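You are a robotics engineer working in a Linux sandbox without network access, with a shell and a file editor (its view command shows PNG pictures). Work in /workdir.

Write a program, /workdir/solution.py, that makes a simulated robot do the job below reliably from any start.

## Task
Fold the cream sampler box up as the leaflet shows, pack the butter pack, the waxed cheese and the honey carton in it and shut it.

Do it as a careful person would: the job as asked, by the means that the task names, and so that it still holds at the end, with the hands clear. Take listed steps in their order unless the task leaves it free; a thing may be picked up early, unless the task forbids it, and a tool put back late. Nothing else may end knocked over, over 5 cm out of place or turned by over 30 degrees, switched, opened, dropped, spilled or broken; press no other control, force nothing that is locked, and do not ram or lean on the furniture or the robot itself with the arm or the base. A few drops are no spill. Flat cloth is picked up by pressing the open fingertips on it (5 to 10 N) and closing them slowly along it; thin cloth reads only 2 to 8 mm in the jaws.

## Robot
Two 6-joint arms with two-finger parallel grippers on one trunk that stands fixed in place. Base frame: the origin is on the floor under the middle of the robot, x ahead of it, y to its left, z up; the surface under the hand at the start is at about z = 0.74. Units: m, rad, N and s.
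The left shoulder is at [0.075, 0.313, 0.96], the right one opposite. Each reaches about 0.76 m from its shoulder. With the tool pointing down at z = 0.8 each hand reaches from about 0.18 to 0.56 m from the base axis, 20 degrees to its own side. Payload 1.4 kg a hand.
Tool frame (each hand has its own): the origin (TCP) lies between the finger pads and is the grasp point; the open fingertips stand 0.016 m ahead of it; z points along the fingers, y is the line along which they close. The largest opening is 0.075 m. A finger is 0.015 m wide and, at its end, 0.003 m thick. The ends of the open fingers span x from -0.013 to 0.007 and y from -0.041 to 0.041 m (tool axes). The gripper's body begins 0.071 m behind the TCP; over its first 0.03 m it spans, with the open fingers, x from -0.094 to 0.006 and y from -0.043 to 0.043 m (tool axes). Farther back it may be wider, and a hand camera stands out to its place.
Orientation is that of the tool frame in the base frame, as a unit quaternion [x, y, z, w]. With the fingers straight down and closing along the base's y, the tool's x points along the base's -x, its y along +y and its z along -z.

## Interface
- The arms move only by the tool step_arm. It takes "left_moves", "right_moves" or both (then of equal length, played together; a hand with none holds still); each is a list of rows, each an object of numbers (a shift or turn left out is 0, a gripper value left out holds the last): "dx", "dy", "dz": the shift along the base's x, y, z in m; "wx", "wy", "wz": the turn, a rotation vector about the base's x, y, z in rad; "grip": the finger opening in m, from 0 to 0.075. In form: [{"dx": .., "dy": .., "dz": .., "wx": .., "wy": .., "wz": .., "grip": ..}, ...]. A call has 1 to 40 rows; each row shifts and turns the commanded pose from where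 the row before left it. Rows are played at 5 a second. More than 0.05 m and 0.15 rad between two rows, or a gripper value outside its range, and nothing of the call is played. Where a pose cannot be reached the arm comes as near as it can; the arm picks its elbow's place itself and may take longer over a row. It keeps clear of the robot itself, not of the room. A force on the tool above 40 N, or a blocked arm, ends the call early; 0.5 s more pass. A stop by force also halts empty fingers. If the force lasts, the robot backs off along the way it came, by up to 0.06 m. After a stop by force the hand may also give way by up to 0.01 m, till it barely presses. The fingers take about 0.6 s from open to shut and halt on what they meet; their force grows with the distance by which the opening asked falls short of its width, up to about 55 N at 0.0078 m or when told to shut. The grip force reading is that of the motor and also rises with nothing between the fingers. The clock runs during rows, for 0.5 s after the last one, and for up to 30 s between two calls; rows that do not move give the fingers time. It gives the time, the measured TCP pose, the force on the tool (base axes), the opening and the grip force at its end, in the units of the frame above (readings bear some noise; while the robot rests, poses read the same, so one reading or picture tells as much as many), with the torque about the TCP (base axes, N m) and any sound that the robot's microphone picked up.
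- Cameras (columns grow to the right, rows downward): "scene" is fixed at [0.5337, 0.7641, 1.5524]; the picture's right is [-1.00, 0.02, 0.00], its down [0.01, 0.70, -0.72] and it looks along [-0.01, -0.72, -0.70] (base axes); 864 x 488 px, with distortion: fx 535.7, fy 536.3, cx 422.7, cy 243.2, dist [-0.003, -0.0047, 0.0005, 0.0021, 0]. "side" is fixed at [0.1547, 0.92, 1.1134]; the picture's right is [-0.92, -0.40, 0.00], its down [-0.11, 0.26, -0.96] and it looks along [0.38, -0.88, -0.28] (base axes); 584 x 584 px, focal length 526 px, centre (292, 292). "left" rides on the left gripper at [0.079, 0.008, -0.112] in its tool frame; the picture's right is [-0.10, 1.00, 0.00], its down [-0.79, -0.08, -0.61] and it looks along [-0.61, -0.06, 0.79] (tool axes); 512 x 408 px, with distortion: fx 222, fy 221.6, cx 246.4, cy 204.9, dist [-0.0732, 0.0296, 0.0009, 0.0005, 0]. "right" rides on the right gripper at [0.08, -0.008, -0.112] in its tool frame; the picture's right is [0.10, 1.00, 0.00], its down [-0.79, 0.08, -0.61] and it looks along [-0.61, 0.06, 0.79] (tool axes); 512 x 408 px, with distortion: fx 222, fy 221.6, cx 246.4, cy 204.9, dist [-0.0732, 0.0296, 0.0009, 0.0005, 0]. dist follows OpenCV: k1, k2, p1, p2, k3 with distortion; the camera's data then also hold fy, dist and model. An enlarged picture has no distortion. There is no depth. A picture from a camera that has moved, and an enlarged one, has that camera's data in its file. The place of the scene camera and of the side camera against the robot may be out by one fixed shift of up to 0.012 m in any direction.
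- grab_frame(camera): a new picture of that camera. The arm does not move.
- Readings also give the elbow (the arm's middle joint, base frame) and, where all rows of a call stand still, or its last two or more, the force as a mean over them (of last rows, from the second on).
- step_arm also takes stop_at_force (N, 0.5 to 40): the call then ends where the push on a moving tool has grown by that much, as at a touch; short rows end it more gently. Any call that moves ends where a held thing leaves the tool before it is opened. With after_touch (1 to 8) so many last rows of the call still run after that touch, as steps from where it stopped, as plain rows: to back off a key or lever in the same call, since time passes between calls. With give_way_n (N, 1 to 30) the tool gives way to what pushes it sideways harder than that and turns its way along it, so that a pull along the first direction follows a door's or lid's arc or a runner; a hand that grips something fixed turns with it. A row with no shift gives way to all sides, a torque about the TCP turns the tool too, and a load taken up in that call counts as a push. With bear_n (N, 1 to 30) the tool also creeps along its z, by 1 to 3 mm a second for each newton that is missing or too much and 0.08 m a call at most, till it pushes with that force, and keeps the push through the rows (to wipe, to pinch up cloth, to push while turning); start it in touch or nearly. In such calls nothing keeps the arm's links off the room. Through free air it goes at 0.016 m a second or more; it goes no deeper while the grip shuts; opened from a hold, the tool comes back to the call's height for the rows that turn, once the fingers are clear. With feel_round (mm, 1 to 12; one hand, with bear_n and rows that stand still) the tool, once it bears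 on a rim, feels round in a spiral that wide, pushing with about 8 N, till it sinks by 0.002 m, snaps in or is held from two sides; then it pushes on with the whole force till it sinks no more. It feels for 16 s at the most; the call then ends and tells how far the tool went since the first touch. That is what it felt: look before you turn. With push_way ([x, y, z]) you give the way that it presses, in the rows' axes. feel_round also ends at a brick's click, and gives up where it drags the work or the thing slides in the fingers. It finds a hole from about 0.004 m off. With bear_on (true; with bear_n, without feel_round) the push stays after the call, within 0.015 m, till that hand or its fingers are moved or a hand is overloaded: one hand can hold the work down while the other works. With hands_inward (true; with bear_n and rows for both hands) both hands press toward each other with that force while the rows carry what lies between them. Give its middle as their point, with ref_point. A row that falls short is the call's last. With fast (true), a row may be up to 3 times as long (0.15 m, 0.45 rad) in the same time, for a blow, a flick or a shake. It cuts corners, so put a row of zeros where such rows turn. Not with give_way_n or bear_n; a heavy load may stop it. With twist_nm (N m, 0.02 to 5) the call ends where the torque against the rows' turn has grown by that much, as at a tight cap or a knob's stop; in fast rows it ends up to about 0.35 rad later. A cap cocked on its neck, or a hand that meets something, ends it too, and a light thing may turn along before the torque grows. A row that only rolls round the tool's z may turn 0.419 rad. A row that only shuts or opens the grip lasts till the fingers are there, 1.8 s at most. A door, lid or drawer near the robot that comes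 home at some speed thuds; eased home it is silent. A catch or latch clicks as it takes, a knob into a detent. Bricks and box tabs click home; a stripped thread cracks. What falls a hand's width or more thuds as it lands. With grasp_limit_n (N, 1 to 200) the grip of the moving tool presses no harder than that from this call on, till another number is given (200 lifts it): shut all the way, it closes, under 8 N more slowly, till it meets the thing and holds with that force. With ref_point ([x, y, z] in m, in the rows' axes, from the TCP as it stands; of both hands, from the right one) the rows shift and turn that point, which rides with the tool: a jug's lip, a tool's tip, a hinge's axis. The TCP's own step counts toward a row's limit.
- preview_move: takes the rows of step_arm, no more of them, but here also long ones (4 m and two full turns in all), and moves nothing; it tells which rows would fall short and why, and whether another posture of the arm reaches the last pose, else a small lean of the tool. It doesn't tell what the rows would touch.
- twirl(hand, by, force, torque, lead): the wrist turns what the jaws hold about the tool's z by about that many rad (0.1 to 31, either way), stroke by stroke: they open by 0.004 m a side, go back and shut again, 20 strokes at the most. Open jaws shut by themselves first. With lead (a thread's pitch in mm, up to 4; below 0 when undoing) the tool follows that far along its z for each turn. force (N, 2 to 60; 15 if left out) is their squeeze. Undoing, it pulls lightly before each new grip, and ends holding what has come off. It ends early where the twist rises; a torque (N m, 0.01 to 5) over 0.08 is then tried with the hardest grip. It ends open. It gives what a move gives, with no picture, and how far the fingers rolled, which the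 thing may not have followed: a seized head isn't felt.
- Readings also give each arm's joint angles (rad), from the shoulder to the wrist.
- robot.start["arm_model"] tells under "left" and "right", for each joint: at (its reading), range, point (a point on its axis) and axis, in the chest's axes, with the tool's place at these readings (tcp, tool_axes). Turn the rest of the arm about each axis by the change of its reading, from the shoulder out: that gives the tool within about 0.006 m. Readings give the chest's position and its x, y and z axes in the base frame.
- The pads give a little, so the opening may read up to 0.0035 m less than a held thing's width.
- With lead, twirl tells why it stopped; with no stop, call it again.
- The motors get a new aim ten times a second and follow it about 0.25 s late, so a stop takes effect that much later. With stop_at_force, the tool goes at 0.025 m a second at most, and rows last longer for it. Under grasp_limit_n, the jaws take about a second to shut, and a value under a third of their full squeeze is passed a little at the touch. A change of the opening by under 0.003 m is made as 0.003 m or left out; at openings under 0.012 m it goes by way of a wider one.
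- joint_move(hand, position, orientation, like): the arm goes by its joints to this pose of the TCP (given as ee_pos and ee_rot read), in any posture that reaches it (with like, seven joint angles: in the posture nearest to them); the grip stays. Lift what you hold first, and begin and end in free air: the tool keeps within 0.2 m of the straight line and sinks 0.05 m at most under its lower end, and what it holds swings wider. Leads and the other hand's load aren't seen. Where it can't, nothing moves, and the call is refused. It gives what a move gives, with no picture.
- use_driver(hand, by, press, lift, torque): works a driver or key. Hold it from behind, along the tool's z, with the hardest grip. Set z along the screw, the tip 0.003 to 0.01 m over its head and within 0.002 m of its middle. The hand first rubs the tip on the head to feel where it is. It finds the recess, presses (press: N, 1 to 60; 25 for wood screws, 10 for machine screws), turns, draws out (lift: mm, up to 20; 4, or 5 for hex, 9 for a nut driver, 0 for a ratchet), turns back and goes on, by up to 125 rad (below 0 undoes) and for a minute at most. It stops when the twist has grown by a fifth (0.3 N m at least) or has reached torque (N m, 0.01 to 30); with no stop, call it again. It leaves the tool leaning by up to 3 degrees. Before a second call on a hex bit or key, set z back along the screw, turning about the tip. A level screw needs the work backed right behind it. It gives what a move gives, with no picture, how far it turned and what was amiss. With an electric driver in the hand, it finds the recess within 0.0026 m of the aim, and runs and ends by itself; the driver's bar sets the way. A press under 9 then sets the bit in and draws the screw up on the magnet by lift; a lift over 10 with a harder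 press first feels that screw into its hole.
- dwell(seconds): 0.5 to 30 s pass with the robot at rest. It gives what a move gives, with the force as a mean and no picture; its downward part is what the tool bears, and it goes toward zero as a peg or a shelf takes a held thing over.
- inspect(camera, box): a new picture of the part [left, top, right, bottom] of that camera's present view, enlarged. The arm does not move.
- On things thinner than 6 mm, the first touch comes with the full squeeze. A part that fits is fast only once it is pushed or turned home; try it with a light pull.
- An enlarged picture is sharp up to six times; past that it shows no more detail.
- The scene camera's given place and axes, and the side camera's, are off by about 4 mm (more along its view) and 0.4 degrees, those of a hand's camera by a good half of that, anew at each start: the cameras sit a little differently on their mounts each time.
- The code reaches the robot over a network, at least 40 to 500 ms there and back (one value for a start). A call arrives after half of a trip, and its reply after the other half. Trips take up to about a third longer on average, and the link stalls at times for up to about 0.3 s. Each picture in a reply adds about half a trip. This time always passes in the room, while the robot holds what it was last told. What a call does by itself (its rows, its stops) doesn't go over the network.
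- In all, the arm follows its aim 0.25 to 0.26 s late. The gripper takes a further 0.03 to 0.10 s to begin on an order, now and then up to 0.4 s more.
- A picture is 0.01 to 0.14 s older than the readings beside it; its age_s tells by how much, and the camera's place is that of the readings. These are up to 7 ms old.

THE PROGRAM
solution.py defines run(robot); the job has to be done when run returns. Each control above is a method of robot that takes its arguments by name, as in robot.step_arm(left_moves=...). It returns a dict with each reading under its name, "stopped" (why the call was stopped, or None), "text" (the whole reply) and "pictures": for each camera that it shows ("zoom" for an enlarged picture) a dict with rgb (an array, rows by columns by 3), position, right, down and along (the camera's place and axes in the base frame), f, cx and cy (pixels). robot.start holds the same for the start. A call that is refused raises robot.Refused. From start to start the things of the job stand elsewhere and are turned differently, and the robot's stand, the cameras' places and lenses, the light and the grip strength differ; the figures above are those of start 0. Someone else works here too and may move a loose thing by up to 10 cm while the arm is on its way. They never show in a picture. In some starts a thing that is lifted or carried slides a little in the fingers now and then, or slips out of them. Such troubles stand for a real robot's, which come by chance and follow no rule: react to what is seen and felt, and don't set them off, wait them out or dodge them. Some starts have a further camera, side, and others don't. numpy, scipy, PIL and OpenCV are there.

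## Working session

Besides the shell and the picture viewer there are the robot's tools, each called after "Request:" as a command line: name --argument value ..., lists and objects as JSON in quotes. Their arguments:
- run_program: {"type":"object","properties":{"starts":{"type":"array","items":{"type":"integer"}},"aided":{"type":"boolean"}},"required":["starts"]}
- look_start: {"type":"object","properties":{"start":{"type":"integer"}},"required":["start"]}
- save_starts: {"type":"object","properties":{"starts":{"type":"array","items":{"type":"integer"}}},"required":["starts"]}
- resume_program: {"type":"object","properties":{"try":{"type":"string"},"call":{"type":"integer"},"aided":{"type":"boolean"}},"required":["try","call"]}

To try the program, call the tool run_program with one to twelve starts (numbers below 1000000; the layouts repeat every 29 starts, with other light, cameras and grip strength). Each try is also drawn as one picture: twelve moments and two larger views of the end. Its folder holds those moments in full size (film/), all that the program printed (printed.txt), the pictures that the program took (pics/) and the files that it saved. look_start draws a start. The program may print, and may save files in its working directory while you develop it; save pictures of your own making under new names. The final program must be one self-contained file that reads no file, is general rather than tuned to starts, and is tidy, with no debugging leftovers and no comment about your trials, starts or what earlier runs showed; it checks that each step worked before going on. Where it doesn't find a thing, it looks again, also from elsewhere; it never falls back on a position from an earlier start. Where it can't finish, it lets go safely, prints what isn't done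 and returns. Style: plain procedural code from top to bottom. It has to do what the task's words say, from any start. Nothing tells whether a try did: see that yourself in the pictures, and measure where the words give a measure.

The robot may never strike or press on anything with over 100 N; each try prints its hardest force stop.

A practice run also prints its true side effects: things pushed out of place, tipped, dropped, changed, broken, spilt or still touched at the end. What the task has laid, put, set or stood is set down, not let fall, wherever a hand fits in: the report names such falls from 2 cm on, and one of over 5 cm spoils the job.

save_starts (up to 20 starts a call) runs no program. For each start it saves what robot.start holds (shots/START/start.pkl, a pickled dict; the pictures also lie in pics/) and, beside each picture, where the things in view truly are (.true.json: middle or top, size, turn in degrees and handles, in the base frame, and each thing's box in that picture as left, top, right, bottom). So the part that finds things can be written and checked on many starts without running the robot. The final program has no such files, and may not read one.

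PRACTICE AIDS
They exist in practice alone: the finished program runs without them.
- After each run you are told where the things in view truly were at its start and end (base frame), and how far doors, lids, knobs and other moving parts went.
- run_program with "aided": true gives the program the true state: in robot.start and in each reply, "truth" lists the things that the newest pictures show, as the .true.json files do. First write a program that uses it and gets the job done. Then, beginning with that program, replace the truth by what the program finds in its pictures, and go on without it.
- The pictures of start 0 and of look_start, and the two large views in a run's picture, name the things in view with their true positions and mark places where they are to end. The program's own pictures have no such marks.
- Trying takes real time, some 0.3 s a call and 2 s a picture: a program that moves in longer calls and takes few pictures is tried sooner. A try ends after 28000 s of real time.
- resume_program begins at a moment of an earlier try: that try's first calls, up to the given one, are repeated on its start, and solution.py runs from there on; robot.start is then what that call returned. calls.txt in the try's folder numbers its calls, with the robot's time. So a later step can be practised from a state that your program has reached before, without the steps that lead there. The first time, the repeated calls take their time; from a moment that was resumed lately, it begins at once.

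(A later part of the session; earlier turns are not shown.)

View /workdir/w/a.png

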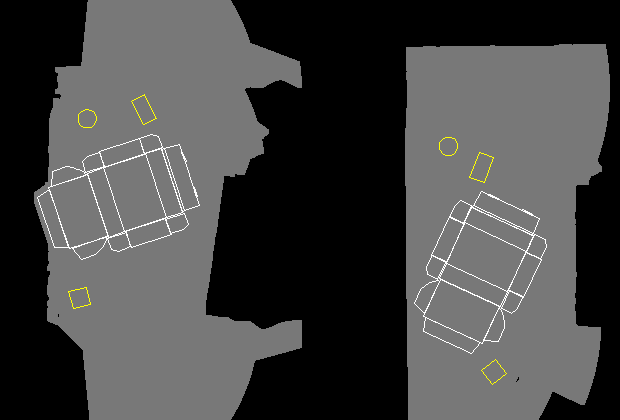

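```bash
cd /workdir && wc -l v/parts/* w/steps.py w/s2.py v/dev.py
```

```text
  319 v/parts/1_arm.py
  334 v/parts/2_see.py
  266 v/parts/3_prepare.py
   41 v/parts/9_run.py
  274 w/steps.py
  253 w/s2.py
   78 v/dev.py
 1565 total
```

```bash
cd /workdir && cat v/parts/1_arm.py
```

```text
"""Fold the cream sampler box, pack the butter, the cheese and the honey in it, and shut it.

Lengths are in mm, forces in N and turns in degrees (joints in rad). The room frame has the axes of the base,
with heights counted from the table top. The box frame lies in the middle of the box's floor, with U toward the
lid and V to the left of that. The arms are soft, so a push is made by aiming past the place that is touched.
"""
from types import SimpleNamespace as Record

import cv2
import numpy as np
from scipy.optimize import least_squares
from scipy.spatial.transform import Rotation

HANDS = ('left', 'right')
OTHER = {'left': 'right', 'right': 'left'}
SIGN = {'left': 1, 'right': -1}
U, V, UP = np.eye(3)
ZERO = np.zeros(3)
TABLE = np.array([0, 0, 740.0])
DOWN = np.diag([-1.0, 1.0, -1.0])
TIP = np.array([-3.0, 0.0, 16.0])

JOINTS = [0, 1, 3, 4, 5, 6]
STIFFNESS = np.array([80, 76, 67, 9.2, 9.2, 10]) * 1e3
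FLEX = np.array([0, 0.6, 2.4, 8, 8.5, 0]) * 1e-6
# How an arm differs from its readings: joint offsets, flex, shift and tilt of its mount, and of its camera.
IDEAL = np.zeros(24)
USUAL = np.r_[np.zeros(6), np.ones(6), np.zeros(12)]
SPREAD = np.r_[[0.02] * 3, [0.05] * 3, [0.4] * 6, 12, 5, 6, 0.01, 0.02, 0.005, [2.2] * 3, [0.003] * 3]

S = Record()


class Trouble(Exception):
    """A step did not go as planned."""


# ---------------------------------------------------------------- turns and frames

def rotation(vector):
    return Rotation.from_rotvec(vector).as_matrix()


def rotation_vector(matrix):
    return Rotation.from_matrix(matrix).as_rotvec()


def yaw(angle):
    return rotation(UP * np.radians(angle))


def wrap(angle, period=360):
    return (angle + period / 2) % period - period / 2


def swing(first, second, angle):
    """The direction that lies `angle` from the first direction toward the second."""
    return first * np.cos(np.radians(angle)) + second * np.sin(np.radians(angle))


def lean(toward, angle, turn):
    """The tool's turn with its upper end leant toward a level direction."""
    return rotation(np.cross(UP, toward) * np.radians(angle)) @ turn


def to_room(point):
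    return np.r_[S.box[:2], 0] + yaw(S.box[2]) @ point


def to_box(point):
    return yaw(-S.box[2]) @ (point - np.r_[S.box[:2], 0])


def across(direction):
    """Fingers down and closing along a direction of the box, with the camera on the robot's side."""
    closing = direction * np.sign((yaw(S.box[2]) @ direction)[1])
    return np.c_[np.cross(UP, closing), closing, -UP]


# ---------------------------------------------------------------- the arms

def read_arm_model(hand):
    model = S.robot.start['arm_model'][hand]
    chest = np.array(S.robot.start['chest position']) * 1000 - TABLE
    return Record(points=np.array(model['point'])[JOINTS] * 1000 + chest, axes=np.array(model['axis'])[JOINTS],
                  angles=np.array(model['at'])[JOINTS], limits=np.array(model['range'])[JOINTS].T,
                  tcp=np.array(model['tcp']) * 1000 + chest,
                  turn=Rotation.from_matrix(np.array(model['tool_axes']).T).as_matrix())


def links(hand, angles):
    """Joint points, joint axes, tool point and tool turn of the ideal arm."""
    arm = S.arm[hand]
    turn, shift, points, axes = np.eye(3), ZERO, [], []
    for point, axis, step in zip(arm.points, arm.axes, rotation(arm.axes * (angles - arm.angles)[:, None])):
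        points.append(turn @ point + shift)
        axes.append(turn @ axis)
        shift, turn = shift + turn @ (point - step @ point), turn @ step
    return np.array(points), np.array(axes), turn @ arm.tcp + shift, turn @ arm.turn


def tool_pose(hand, angles, errors, offset=ZERO):
    """Place of a point of the tool, the tool's turn and the Jacobian, for motor angles and the arm's errors."""
    points, axes, tcp, turn = links(hand, angles)
    masses = np.array([points[1] + points[2], points[2] + points[3], points[5] + tcp]) / 2
    weights = np.array([[10, 10, 12], [10, 10, 12], [0, 10, 12], [0, 0, 12], [0, 0, 12], [0, 0, 0]])
    load = np.sum(axes * np.cross(weights @ masses - weights.sum(1)[:, None] * points, -UP), 1)
    points, axes, tcp, turn = links(hand, angles + errors[:6] + errors[6:12] * FLEX * load)
    point, tilt = tcp + turn @ offset, rotation(errors[15:18])
    jacobian = np.vstack([np.cross(axes, point - points).T, axes.T])
    return points[0] + errors[12:15] + tilt @ (point - points[0]), tilt @ turn, jacobian


def solve_arm(hand, point, turn, angles, errors, offset=ZERO, margin=0.05):
    """Motor angles that put the tool's point in place, turned as nearly as they can; and the turn they miss."""
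    low, high = S.arm[hand].limits + margin * np.array([[1, 1, 11, 1, 1, 1], [-1] * 6])
    scale = np.array([1, 1, 1, 30, 30, 30])
    angles = np.clip(angles, low, high)
    for _ in range(40):
        now, now_turn, jacobian = tool_pose(hand, angles, errors, offset)
        miss = np.r_[point - now, rotation_vector(turn @ now_turn.T)]
        free = np.ones(6, bool)
        for _ in range(3):
            rows = jacobian * scale[:, None] * free
            change = np.linalg.solve(rows.T @ rows + 2 * np.eye(6), rows.T @ (miss * scale))
            stuck = ((angles <= low) & (change < 0)) | ((angles >= high) & (change > 0))
            if not stuck.any():
                break
            free &= ~stuck
        angles = np.clip(angles + change / max(1, abs(change).max() / 0.2), low, high)
        if abs(change).max() < 1e-4:
            break
    return angles, np.degrees(np.linalg.norm(miss[3:])) + np.linalg.norm(miss[:3])


def out_of_reach(hand, point, turn):
    """By about how many degrees the hand would miss a pose of its fingertips."""
    return solve_arm(hand, point, turn, np.array([0, 0.5, 1.4, 1.2, 1.57, 0]), S.errors[hand], TIP)[1]


def call(control, **arguments):
    S.reading = getattr(S.robot, control)(**arguments)
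    S.heard += str(S.reading.get('heard') or '')
    return S.reading


def camera_place(shot):
    return (np.array(shot['position']) * 1000 - TABLE,
            Rotation.from_matrix(np.c_[shot['right'], shot['down'], shot['along']]).as_matrix())


def read_mount(hand):
    """Place and axes of a hand's camera in its tool frame, as the robot gives them."""
    (tcp, turn), (eye, axes) = read_pose(hand), camera_place(S.robot.start['pictures'][hand])
    return turn.T @ (eye - tcp), turn.T @ axes


def read_pose(hand):
    return (np.array(S.reading[hand + '_ee_pos']) * 1000 - TABLE,
            Rotation.from_quat(S.reading[hand + '_ee_rot']).as_matrix())


def motor_angles(hand, pose=None):
    """The motor angles at which the ideal arm has a pose, or else the pose that was last read."""
    near = np.array(S.reading[hand + '_joint angles'])[JOINTS]
    return solve_arm(hand, *(pose or read_pose(hand)), near, IDEAL, margin=0)[0]


def width(hand):
    return S.reading[hand + '_width'] * 1000


def finger_offset(jaw, grip):
    return TIP + V * jaw * grip / 2


def fingertip(hand):
    """Where the fingertip that is being guided truly is, in the box frame."""
    aim = S.aim[hand]
    offset, angles = finger_offset(aim.jaw, aim.grip), motor_angles(hand)
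    jacobian = tool_pose(hand, angles, S.errors[hand], offset)[2]
    return to_box(tool_pose(hand, angles - FLEX * (aim.push @ jacobian[:3]), S.errors[hand], offset)[0])


# ---------------------------------------------------------------- moving

def way(point=None, turn=None, grip=None, push=None, finger=ZERO):
    """A way point of the fingertips in the room; with `finger`, of the one fingertip that lies on that side."""
    return Record(point=point, turn=turn, grip=grip, push=push, finger=finger)


def at(point=None, turn=None, grip=None, push=None, finger=ZERO):
    """A way point given in the box frame."""
    axes = yaw(S.box[2])
    return way(None if point is None else to_room(point), None if turn is None else axes @ turn, grip,
               None if push is None else axes @ push, axes @ finger)


WAIT = [way()]


def aim_at_motors(hand, angles, grip):
    """Take up that the hand is now told to be at these motor angles."""
    tcp, turn, _ = tool_pose(hand, angles, S.errors[hand])
    S.aim[hand] = Record(tcp=tcp, turn=turn, grip=grip, push=ZERO, jaw=0, angles=angles,
                         sent=tool_pose(hand, angles, IDEAL)[:2])


def leg(aim, goal):
    """Start and end of the stretch from an aim to a way point; what the way point leaves out stays."""
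    turn = aim.turn if goal.turn is None else goal.turn
    jaw = aim.jaw if goal.point is None else np.sign(round(turn[:, 1] @ goal.finger, 3))
    start = aim.tcp + aim.turn @ finger_offset(jaw, aim.grip)
    return Record(aim=aim, jaw=jaw, start=start, shift=ZERO if goal.point is None else goal.point - start,
                  spin=rotation_vector(turn @ aim.turn.T), grip=0 if goal.grip is None else goal.grip - aim.grip,
                  push=ZERO if goal.push is None else goal.push - aim.push)


def aim_along(hand, stretch, part, angles):
    """The aim at a part of a stretch, with the pose that must be sent to be there and to push as wanted."""
    point, turn = stretch.start + part * stretch.shift, rotation(part * stretch.spin) @ stretch.aim.turn
    grip, push = stretch.aim.grip + part * stretch.grip, stretch.aim.push + part * stretch.push
    offset = finger_offset(stretch.jaw, grip)
    angles, _ = solve_arm(hand, point, turn, angles, S.errors[hand], offset)
    reached, _, jacobian = tool_pose(hand, angles, S.errors[hand], offset)
    if np.linalg.norm(reached - point) > 5:
        raise Trouble(f'the {hand} hand cannot reach there')
    wound = np.clip(angles + push @ jacobian[:3] / STIFFNESS, *(S.arm[hand].limits + [[0.03], [-0.03]]))
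    return Record(tcp=point - turn @ offset, turn=turn, grip=grip, push=push, jaw=stretch.jaw, angles=angles,
                  sent=links(hand, wound)[2:])


def play(rows, options):
    """Send rows (for each hand: shift, turn and the aim they lead to) to the robot."""
    keys = ('dx', 'dy', 'dz', 'wx', 'wy', 'wz', 'grip')
    moves = {hand + '_moves': [dict(zip(keys, map(float, (*shift / 1000, *spin, np.clip(aim.grip, 0, 75) / 1000))))
                               for shift, spin, aim in rows[hand]] for hand in rows}
    reply = call('step_arm', **moves, **options)
    short = [key for key in reply if 'reach' in key]
    if reply['stopped'] or short:
        for hand in HANDS:
            aim_at_motors(hand, motor_angles(hand), width(hand))
        raise Trouble(reply['stopped'] or short[0])
    for hand in rows:
        S.aim[hand] = rows[hand][-1][2]


def move(hand, path, other=(), step=30, ramp=3, **options):
    """Lead a hand through way points, and the other hand in time with it; at most `step` and `ramp` a row."""
    paths = {hand: list(path), OTHER[hand]: list(other)} if other else {hand: list(path)}
    aims = {name: S.aim[name] for name in paths}
    rows = {name: [] for name in paths}
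    for index in range(max(map(len, paths.values()))):
        stretches = {name: leg(aims[name], (paths[name][index:] + WAIT)[0]) for name in paths}
        count = int(np.ceil(max(max(np.linalg.norm(s.shift) / step, np.linalg.norm(s.spin) / 0.13,
                                    np.linalg.norm(s.push) / ramp, 1) for s in stretches.values())))
        for row in range(1, count + 1):
            new = {name: aim_along(name, stretches[name], row / count, aims[name].angles) for name in paths}
            steps = {name: (new[name].sent[0] - aims[name].sent[0],
                            rotation_vector(new[name].sent[1] @ aims[name].sent[1].T)) for name in paths}
            pieces = 1 + int(max(max(np.linalg.norm(shift) / 48, np.linalg.norm(spin) / 0.148)
                                 for shift, spin in steps.values()))
            for name, (shift, spin) in steps.items():
                rows[name] += [(shift / pieces, spin / pieces, new[name])] * pieces
            aims = new
    for first in range(0, len(rows[hand]), 40):
        play({name: rows[name][first:first + 40] for name in rows}, options)


def travel(hand, goal, height=None):
    """Go to a way point through free air: up, over the box, and down."""
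    aim = S.aim[hand]
    height = box_height() + 55 if height is None else height
    start = aim.tcp + aim.turn @ TIP
    start, end = np.r_[start[:2], max(start[2], height)], np.r_[goal.point[:2], max(goal.point[2], height)]
    path = [way(start, push=ZERO)]
    if np.linalg.norm(rotation_vector(goal.turn @ aim.turn.T)) > 1.7:
        middle = (start + end) / 2
        outward = middle - S.arm[hand].points[0]
        path.append(way(middle, yaw(np.degrees(np.arctan2(outward[1], outward[0]))) @ DOWN))
    move(hand, path + [way(end, goal.turn, goal.grip, finger=goal.finger), goal], step=40)


def rest_place(hand):
    return np.array([290, SIGN[hand] * 340, 230.0])


def stand_by(hand):
    if np.linalg.norm(S.aim[hand].tcp - rest_place(hand)) > 40:
        travel(hand, way(rest_place(hand), DOWN))


def reset_arm(hand):
    """Bring a hand to its place of rest by its joints, after which it is known what it has been told."""
    angles, _ = solve_arm(hand, rest_place(hand), DOWN, np.array([0, 0.5, 1.4, 1.2, 1.57, 0]), IDEAL, TIP)
    _, _, tcp, turn = links(hand, angles)
    call('joint_move', hand=hand, position=((tcp + TABLE) / 1000).tolist(),
         orientation=Rotation.from_matrix(turn).as_quat().tolist(), like=np.insert(angles, 2, 0).tolist())
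    aim_at_motors(hand, angles, width(hand))


def let_go():
    """Open both hands a little, draw them out along their fingers and bring them to rest."""
    for hand in HANDS:
        for _ in range(3):
            try:
                move(hand, [way(push=ZERO), way(grip=min(width(hand) + 14, 75))] + 2 * WAIT, grasp_limit_n=200)
                aim = S.aim[hand]
                point = aim.tcp + aim.turn @ TIP
                if point[2] < 200:
                    point = point - 45 * aim.turn[:, 2]
                    move(hand, [way(point), way(np.r_[point[:2], max(point[2], box_height() + 40)])], step=20)
                break
            except Trouble:
                continue
    for hand in sorted(HANDS, key=lambda name: -SIGN[name] * S.aim[name].tcp[1]):
        reset_arm(hand)
```

```bash
cd /workdir && cat v/parts/2_see.py
```

```text
# ---------------------------------------------------------------- the box as a chain of panels

def band(u0, v0, u1, v1):
    return [(u0, -v0), (u1, -v1), (u1, v1), (u0, v0)]


def mirrored(outline, along, side):
    return [(along * u, side * v) for u, v in outline]


def list_panels():
    """For each panel of the blank: its parent, a point of its crease, the way into it, and its outlines."""
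    wall = [(-63, 101.5), (63, 101.5), (63, 152), (-63, 152)]
    ear = [(63, 104), (121.3, 104), (121.3, 139.5), (102, 150.1), (63, 150.1)]
    wing = [(124, 97.3), (125.7, 105), (131.8, 114.1), (140.9, 122.1), (155, 131.4), (170, 139.3), (215.8, 139.3),
            (231.8, 97.3)]
    tab = [(-171.5, 39), (-174.5, 40), (-174.5, 71), (-171.5, 72)]
    panels = {'floor': (None, ZERO, U, [band(-66.5, 101.5, 66.5, 101.5)]),
              'front wall': ('floor', -66.5 * U, -U, [band(-66.5, 101.5, -117.5, 101.5)]),
              'wall top': ('front wall', -117.5 * U, -U, [band(-117.5, 98.5, -124.3, 98.5)]),
              'inner wall': ('wall top', -124.3 * U, -U, [band(-124.3, 98.5, -171.5, 95.5), tab, mirrored(tab, 1, -1)]),
              'back wall': ('floor', 66.5 * U, U, [band(66.5, 101, 117.8, 101)]),
              'lid': ('back wall', 117.8 * U, U, [band(117.8, 97.3, 240, 97.3)]),
              'flap': ('lid', 240 * U, U, [band(240, 92, 281.5, 80)])}
    for name, side in SIGN.items():
        panels[name + ' side'] = ('floor', side * 101.5 * V, side * V, [mirrored(wall, 1, side)])
        panels[name + ' front ear'] = (name + ' side', -63 * U, -U, [mirrored(ear, -1, side)])
        panels[name + ' back ear'] = (name + ' side', 63 * U, U, [mirrored(ear, 1, side)])
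        panels[name + ' wing'] = ('lid', side * 97.3 * V, side * V, [mirrored(wing, 1, side)])
    return panels


def list_rim():
    """Points along all outlines in the middle of the card, with their outward directions, panels and outlines."""
    rim = []
    outlines = [(number, np.c_[outline, np.full(len(outline), 1.5)])
                for number, panel in enumerate(PANELS.values()) for outline in panel[3]]
    for piece, (number, corners) in enumerate(outlines):
        for first, second in zip(corners, np.roll(corners, -1, 0)):
            length = np.linalg.norm(second - first)
            outward = np.cross(second - first, UP) / length
            outward *= np.sign(outward @ (first - corners.mean(0)))
            count = max(int(length / 4), 1)
            rim += [(first + (second - first) * (i + 0.5) / count, outward, number, piece) for i in range(count)]
    points, outward, panel, piece = map(np.array, zip(*rim))
    return Record(points=points, outward=outward, panel=panel, piece=piece, outlines=outlines)


PANELS = list_panels()
CREASES = list(PANELS)[1:]
RIM = list_rim()


def place_panels(box, creases):
    """Turn and shift of each panel in the room; and for each crease a point, its axis and the panels it carries."""
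    turns, shifts, hinges = {'floor': yaw(box[2])}, {'floor': np.r_[box[:2], 0]}, {}
    for number, name in enumerate(CREASES, 1):
        parent, point, inward, _ = PANELS[name]
        point, axis = point + 1.5 * UP, np.cross(inward, UP)
        fold = rotation(axis * np.radians(creases[name]))
        turns[name] = turns[parent] @ fold
        shifts[name] = shifts[parent] + turns[parent] @ (point - fold @ point)
        hinges[name] = (turns[parent] @ point + shifts[parent], turns[parent] @ axis, [])
        while name != 'floor':
            hinges[name][2].append(number)
            name = PANELS[name][0]
    return np.array(list(turns.values())), np.array(list(shifts.values())), hinges


def panel_corners(box, creases):
    turns, shifts, _ = place_panels(box, creases)
    return [corners @ turns[number].T + shifts[number] for number, corners in RIM.outlines]


def box_height():
    return max(40, np.vstack(panel_corners(S.box, S.creases))[:, 2].max())


# ---------------------------------------------------------------- pictures of the hand cameras

APEX = np.array([4.7, 0, 15])
CELL = 3
PLAN_ORIGIN = np.array([0, -630])
PLAN = np.dstack([*np.meshgrid(np.arange(0, 930, CELL), np.arange(-630, 630, CELL)), np.zeros((420, 310))])


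def picture(hand):
    """A picture without distortion, its colours scaled by those of the red table, and how the camera sits."""
    shot = S.robot.grab_frame(camera=hand)['pictures'][hand]
    lens = np.array([[shot['f'], 0, shot['cx']], [0, shot.get('fy', shot['f']), shot['cy']], [0, 0, 1]])
    even = np.array([[shot['f'], 0, shot['cx']], [0, shot['f'], shot['cy']], [0, 0, 1]])
    image = cv2.undistort(shot['rgb'], lens, np.array(shot.get('dist', np.zeros(5)), float), None, even)
    red, green, blue = cv2.split(cv2.GaussianBlur(image.astype(np.float32), (0, 0), 0.8) + 1)
    warm, pale = green / red, blue / green
    reddish = (warm > 0.42) & (warm < 0.68) & (pale > 0.74) & (red > 35)
    if reddish.sum() > 5000:
        S.tint[hand] = (0.56 / np.median(warm[reddish]), 0.875 / np.median(pale[reddish]), np.median(red[reddish]))
    warm, pale, bright = warm * S.tint[hand][0], pale * S.tint[hand][1], red / S.tint[hand][2]
    eye, axes = camera_place(shot)
    turn = axes @ S.mount[hand][1].T
    view = Record(hand=hand, angles=motor_angles(hand, (eye - turn @ S.mount[hand][0], turn)),
                  focal=shot['f'], centre=even[:2, 2], mount=S.mount[hand],
                  green=cv2.GaussianBlur(image[..., 1].astype(np.float32), (0, 0), 0.6),
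                  warm=warm, pale=pale, bright=bright,
                  table=(warm > 0.42) & (warm < 0.66) & (pale > 0.76) & (bright > 0.25),
                  card=(warm > 0.76) & (pale > 0.68) & (bright > 0.85))
    view.eye, view.axes = camera_pose(view, S.errors[hand])
    view.apex = find_apex(view)
    return view


def camera_pose(view, errors):
    tcp, turn, _ = tool_pose(view.hand, view.angles, errors)
    return tcp + turn @ (view.mount[0] + errors[18:21]), turn @ rotation(errors[21:24]) @ view.mount[1]


def look(hand, eye, target, roll=0):
    """Take a picture with the fingertips at `eye` and `target` well in view."""
    back = eye - target
    level = np.linalg.norm(back[:2]) + 1e-6
    turn = lean(np.r_[back[:2], 0] / level, np.degrees(np.arctan2(level, back[2])), yaw(roll) @ DOWN)
    travel(hand, way(eye, turn @ rotation(V * np.radians(9)), 0))
    move(hand, 2 * WAIT)
    return picture(hand)


def project(view, points):
    local = (points - view.eye) @ view.axes
    return view.focal * local[..., :2] / np.maximum(local[..., 2:], 5) + view.centre


def on_level(view, pixels, height=0):
    rays = np.c_[(pixels - view.centre) / view.focal, np.ones(len(pixels))] @ view.axes.T
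    return view.eye + rays * (height - view.eye[2]) / np.minimum(rays[:, 2:], -1e-3)


def sample(image, pixels):
    pixels = pixels.astype(np.float32)
    return cv2.remap(image.astype(np.float32), pixels[..., 0], pixels[..., 1], cv2.INTER_LINEAR)


def find_apex(view):
    """The pixel where the shut fingers end, or None where the background hides it."""
    left, top = np.int32(view.focal * apex_direction(view, IDEAL) + view.centre) - (11, 11)
    window = np.s_[top:top + 26, left:left + 23]
    rows, columns = np.nonzero((view.warm[window] > 0.72) & (view.bright[window] < 0.8))
    if len(rows) < 10 or rows.min() == 0 or np.ptp(columns[rows < rows.min() + 4]) > 9:
        return None
    return np.array([left + columns[rows < rows.min() + 4].mean(), top + rows.min()])


def apex_direction(view, errors):
    local = (APEX - view.mount[0] - errors[18:21]) @ rotation(errors[21:24]) @ view.mount[1]
    return local[:2] / local[2]


def evidence(view):
    """1 where card is seen against the table, -1 where the table itself is seen, and 0 elsewhere."""
    table = cv2.morphologyEx(view.table.astype(np.uint8), cv2.MORPH_OPEN, np.ones((5, 5)))
    inside = np.zeros_like(table)
    if table.any():
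        cv2.fillConvexPoly(inside, cv2.convexHull(cv2.findNonZero(table)), 1)
    ahead = on_level(view, np.indices(table.shape)[::-1].reshape(2, -1).T)[:, 0].reshape(table.shape)
    return (view.card & (inside > 0) & (ahead > S.near) & (ahead < S.far)).astype(np.float32) - view.table


def shadow(eye, box, creases):
    """The part of the plan of the table that the box hides from a camera."""
    hidden = np.zeros(PLAN.shape[:2], np.uint8)
    for corners in panel_corners(box, creases):
        spots = eye[:2] + (corners[:, :2] - eye[:2]) * eye[2] / np.maximum(eye[2] - corners[:, 2:], 20)
        cv2.fillConvexPoly(hidden, np.int32((spots - PLAN_ORIGIN) / CELL * 8), 1, shift=3)
    return hidden


def match_outline(view, plan, headings, scope):
    """For each heading, the place within `scope` of the last one where the box's outline fits best; best first."""
    matches, border = [], scope // CELL
    padded = np.pad(plan, border)
    for heading in headings:
        hidden = shadow(view.eye, np.r_[S.box[:2], heading], S.creases).astype(np.float32)
        pattern = hidden - 0.9 * cv2.GaussianBlur(hidden, (0, 0), 4)
        _, score, _, place = cv2.minMaxLoc(cv2.matchTemplate(padded, pattern, cv2.TM_CCORR))
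        matches.append((score, np.r_[S.box[:2] + (np.array(place) - border) * CELL, heading]))
    return [box for _, box in sorted(matches, key=lambda match: -match[0])]


def match_creases(view, plan, loose):
    """Set each loose crease to the angle, near the expected one, that best explains what is hidden."""
    expected = dict(S.creases)
    for name in 2 * list(loose):
        S.creases[name] = max(np.r_[expected[name], 0:125:5], key=lambda angle: (
            plan[shadow(view.eye, S.box, {**S.creases, name: angle}) > 0].sum() - 0.6 * abs(angle - expected[name])))


def outline_in_picture(view, turns, shifts):
    """The rim points that stand out against the background: panels, places, pixels and outward directions."""
    turn = turns[RIM.panel]
    points = np.einsum('nij,nj->ni', turn, RIM.points) + shifts[RIM.panel]
    outward = np.einsum('nij,nj->ni', turn, RIM.outward)
    face = turn[:, :, 2] * np.sign(np.sum(turn[:, :, 2] * (view.eye - points), 1))[:, None]
    ahead = (points - view.eye) @ view.axes[:, 2] > 40
    covered = np.zeros(view.green.shape, np.uint8)
    faces = project(view, np.array([points + 1.5 * face, points - 1.5 * face]))
    for piece in range(len(RIM.outlines)):
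        corners = faces[:, ahead & (RIM.piece == piece)].reshape(-1, 2)
        if len(corners) > 4:
            cv2.fillConvexPoly(covered, cv2.convexHull(np.int32(corners * 8)), 1, shift=3)
    outer = face * np.where(np.sum(outward * (view.eye - points), 1) > 0, -1, 1)[:, None]
    points = points + 1.5 * outer
    pixels = project(view, points)
    along = project(view, points + np.cross(outward, face)) - pixels
    length = np.linalg.norm(along, axis=1) + 1e-9
    normal = along[:, ::-1] * [1, -1] / length[:, None]
    normal *= np.sign(np.sum(normal * (project(view, points + outward + outer) - pixels), 1))[:, None]
    free = sample(covered, np.array([pixels + 2.5 * normal, pixels + 4 * normal])).max(0) == 0
    keep = ahead & free & (pixels > 3).all(1) & (pixels < np.array(covered.shape[::-1]) - 4).all(1)
    return RIM.panel[keep], points[keep], pixels[keep], normal[keep], np.minimum(length[keep], 1)


def find_edges(view, pixels, normal, scope):
    """How far along each normal the nearest step from card to table lies, and whether there is one."""
    steps = np.arange(-scope - 3, scope + 4)
    line = pixels[:, None] + normal[:, None] * steps[:, None]
    green = sample(view.green, line)
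    fall = green[:, 1:-3] - green[:, 3:-1]
    before, peak, after = fall[:, :-2], fall[:, 1:-1], fall[:, 2:]
    edge = ((sample(view.table, line)[:, 6:] > 0.5) & (sample(view.card, line)[:, :-6] > 0.5)
            & (peak >= np.maximum(before, after)) & (peak > 12))
    offset = steps[3:-3] + 0.25 + 0.5 * (before - after) / np.minimum(before - 2 * peak + after, -1e-3)
    nearest = np.arange(len(pixels)), np.argmin(np.where(edge, abs(steps[3:-3]), 1e3), 1)
    return np.where(edge[nearest], offset[nearest], 0), edge[nearest]


def fit_outline(view, seen, box, creases, spread, scopes):
    """Fit the camera's pose, the box's place and its creases to the edges in a picture, each within its spread."""
    change, fitted = np.zeros(9 + len(CREASES)), Record(**vars(view))
    for scope in scopes:
        fitted.eye, fitted.axes = view.eye + change[:3], rotation(change[3:6]) @ view.axes
        fitted.box = box + change[6:9]
        fitted.creases = {name: creases[name] + more for name, more in zip(CREASES, change[9:])}
        turns, shifts, hinges = place_panels(fitted.box, fitted.creases)
        panel, points, pixels, normal, length = outline_in_picture(fitted, turns, shifts)
        if len(points) < 20:
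            return Record(share=0, count=0)
        offset, found = find_edges(view, pixels, normal, scope)
        depth = (points - fitted.eye) @ fitted.axes[:, 2:]
        slope = np.c_[normal * view.focal, -np.sum(normal * (pixels - view.centre), 1)] / depth @ fitted.axes.T
        hinged = [(np.r_[fitted.box[:2], 0], UP, range(len(PANELS)))] + [hinges[name] for name in CREASES]
        jacobian = np.c_[-slope, np.cross(slope, points - fitted.eye), slope[:, :2], np.radians(np.array(
            [np.cross(points - point, slope) @ axis * np.isin(panel, moved) for point, axis, moved in hinged]).T)]
        noise = max(scope / 3, 1)
        weight = found * length / (noise ** 2 + offset ** 2)
        fitted.information = jacobian.T @ (jacobian * weight[:, None])
        change = change + np.linalg.solve(fitted.information + np.diag(spread ** -2.0),
                                          jacobian.T @ (weight * offset) - change / spread ** 2)
    telling = (abs(sample(seen, np.array([pixels - 3 * normal, pixels + 3 * normal]))) > 0.5).all(0)
    fitted.count = np.sum(found & (abs(offset) < 1.5))
    fitted.share = fitted.count / max(np.sum(telling | found), 1)
    return fitted


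def locate_blank(view, headings, scope):
    """The camera's pose against the flat blank, found with the arm's errors still unknown; or None."""
    seen = evidence(view)
    spread = np.r_[[12] * 3, [0.06] * 3, [1e-4] * (3 + len(CREASES))]
    boxes = match_outline(view, sample(seen, project(view, PLAN)), headings, scope)[:5] if scope else [S.box]
    fits = [fit_outline(view, seen, box, S.creases, spread, (40, 40, 30, 30, 20, 20, 12, 12, 8, 6, 4, 3, 3, 3))
            for box in boxes]
    best = max(fits, key=lambda fit: fit.count)
    return best if best.share > 0.85 and best.count > 60 else None


def locate_box(view, loose=()):
    """Take the box's place and its creases from a picture; tell whether it was found."""
    seen = evidence(view)
    plan = sample(seen, project(view, PLAN))
    before = S.box, dict(S.creases)
    S.box = match_outline(view, plan, S.box[2] + np.arange(-36, 37, 4), 130)[0]
    match_creases(view, plan, loose)
    spread = np.r_[[0.7] * 3, [0.002] * 3, 10, 10, 4, [12 if name in loose else 0.5 + 4 * (S.creases[name] > 8)
                                                       for name in CREASES]]
    fit = fit_outline(view, seen, S.box, S.creases, spread, (12, 12, 8, 8, 6, 4, 3, 3, 3))
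    found = fit.share > 0.7 and fit.count > 50
    S.box, S.creases = (fit.box, fit.creases) if found else before
    return found


# ---------------------------------------------------------------- the things to be packed

def block(length, breadth):
    return np.array([(x * length / 2, y * breadth / 2, z) for x in (-1, 1) for y in (-1, 1) for z in (0, 32)])


WHEEL = np.array([radius * swing(U, V, angle) + z * UP for angle in range(0, 360, 15)
                  for radius, z in ((24, 0), (27.5, 8), (27.5, 24), (24, 32))])
# Shape, the width that is gripped, the turn that leaves it alike, the grip force, and its ratio of green to red.
ITEMS = {'butter pack': Record(shape=block(80, 46), width=46, period=180, force=12, warm=(0.8, 1.2)),
         'waxed cheese': Record(shape=WHEEL, width=55, period=15, force=12, warm=(0, 0.4)),
         'honey carton': Record(shape=block(54, 54), width=54, period=90, force=20, warm=(0.5, 0.86))}


def item_corners(name, place):
    return ITEMS[name].shape @ yaw(place[2]).T + np.r_[place[:2], 0]


def item_patches(view, name):
    """Outlines, in pixels, of the patches on the table that have a thing's colour and about its size."""
    low, high = ITEMS[name].warm
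    coloured = ((view.warm < 0.4) if high < 0.5 else (view.warm > 0.42) & (view.pale < 0.68)) & (view.bright > 0.3)
    _, patches, sizes, _ = cv2.connectedComponentsWithStats(coloured.astype(np.uint8))
    for number in np.flatnonzero(sizes[1:, cv2.CC_STAT_AREA] > 80) + 1:
        outline = cv2.convexHull(cv2.findNonZero(np.uint8(patches == number)))[:, 0].astype(float)
        ground = on_level(view, outline, 32)
        middle = (ground.min(0) + ground.max(0)) / 2
        tone, area = np.percentile(view.warm[patches == number], 80), cv2.contourArea(np.float32(ground[:, :2]))
        if S.near < middle[0] < 750 and abs(middle[1]) < 620 and low < tone < high and 1200 < area < 9000:
            yield outline, middle


def locate_item(view, name):
    """Place and heading of a thing that is wholly in view, and by how much its shape misses; or None."""
    directions = np.array([swing(U, V, angle)[:2] for angle in range(0, 360, 15)]).T
    fits = []
    for outline, middle in item_patches(view, name):
        extent = (outline @ directions).max(0) + 0.2
        scale = np.linalg.norm(middle - view.eye) / view.focal
        for heading in range(0, ITEMS[name].period, 45):
            fit = least_squares(lambda place: scale * (
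                (project(view, item_corners(name, place)) @ directions).max(0) - extent), np.r_[middle[:2], heading])
            fits.append((fit.x, np.sqrt(np.mean(fit.fun ** 2))))
    return min((fit for fit in fits if fit[1] < 3), key=lambda fit: fit[1], default=None)
```

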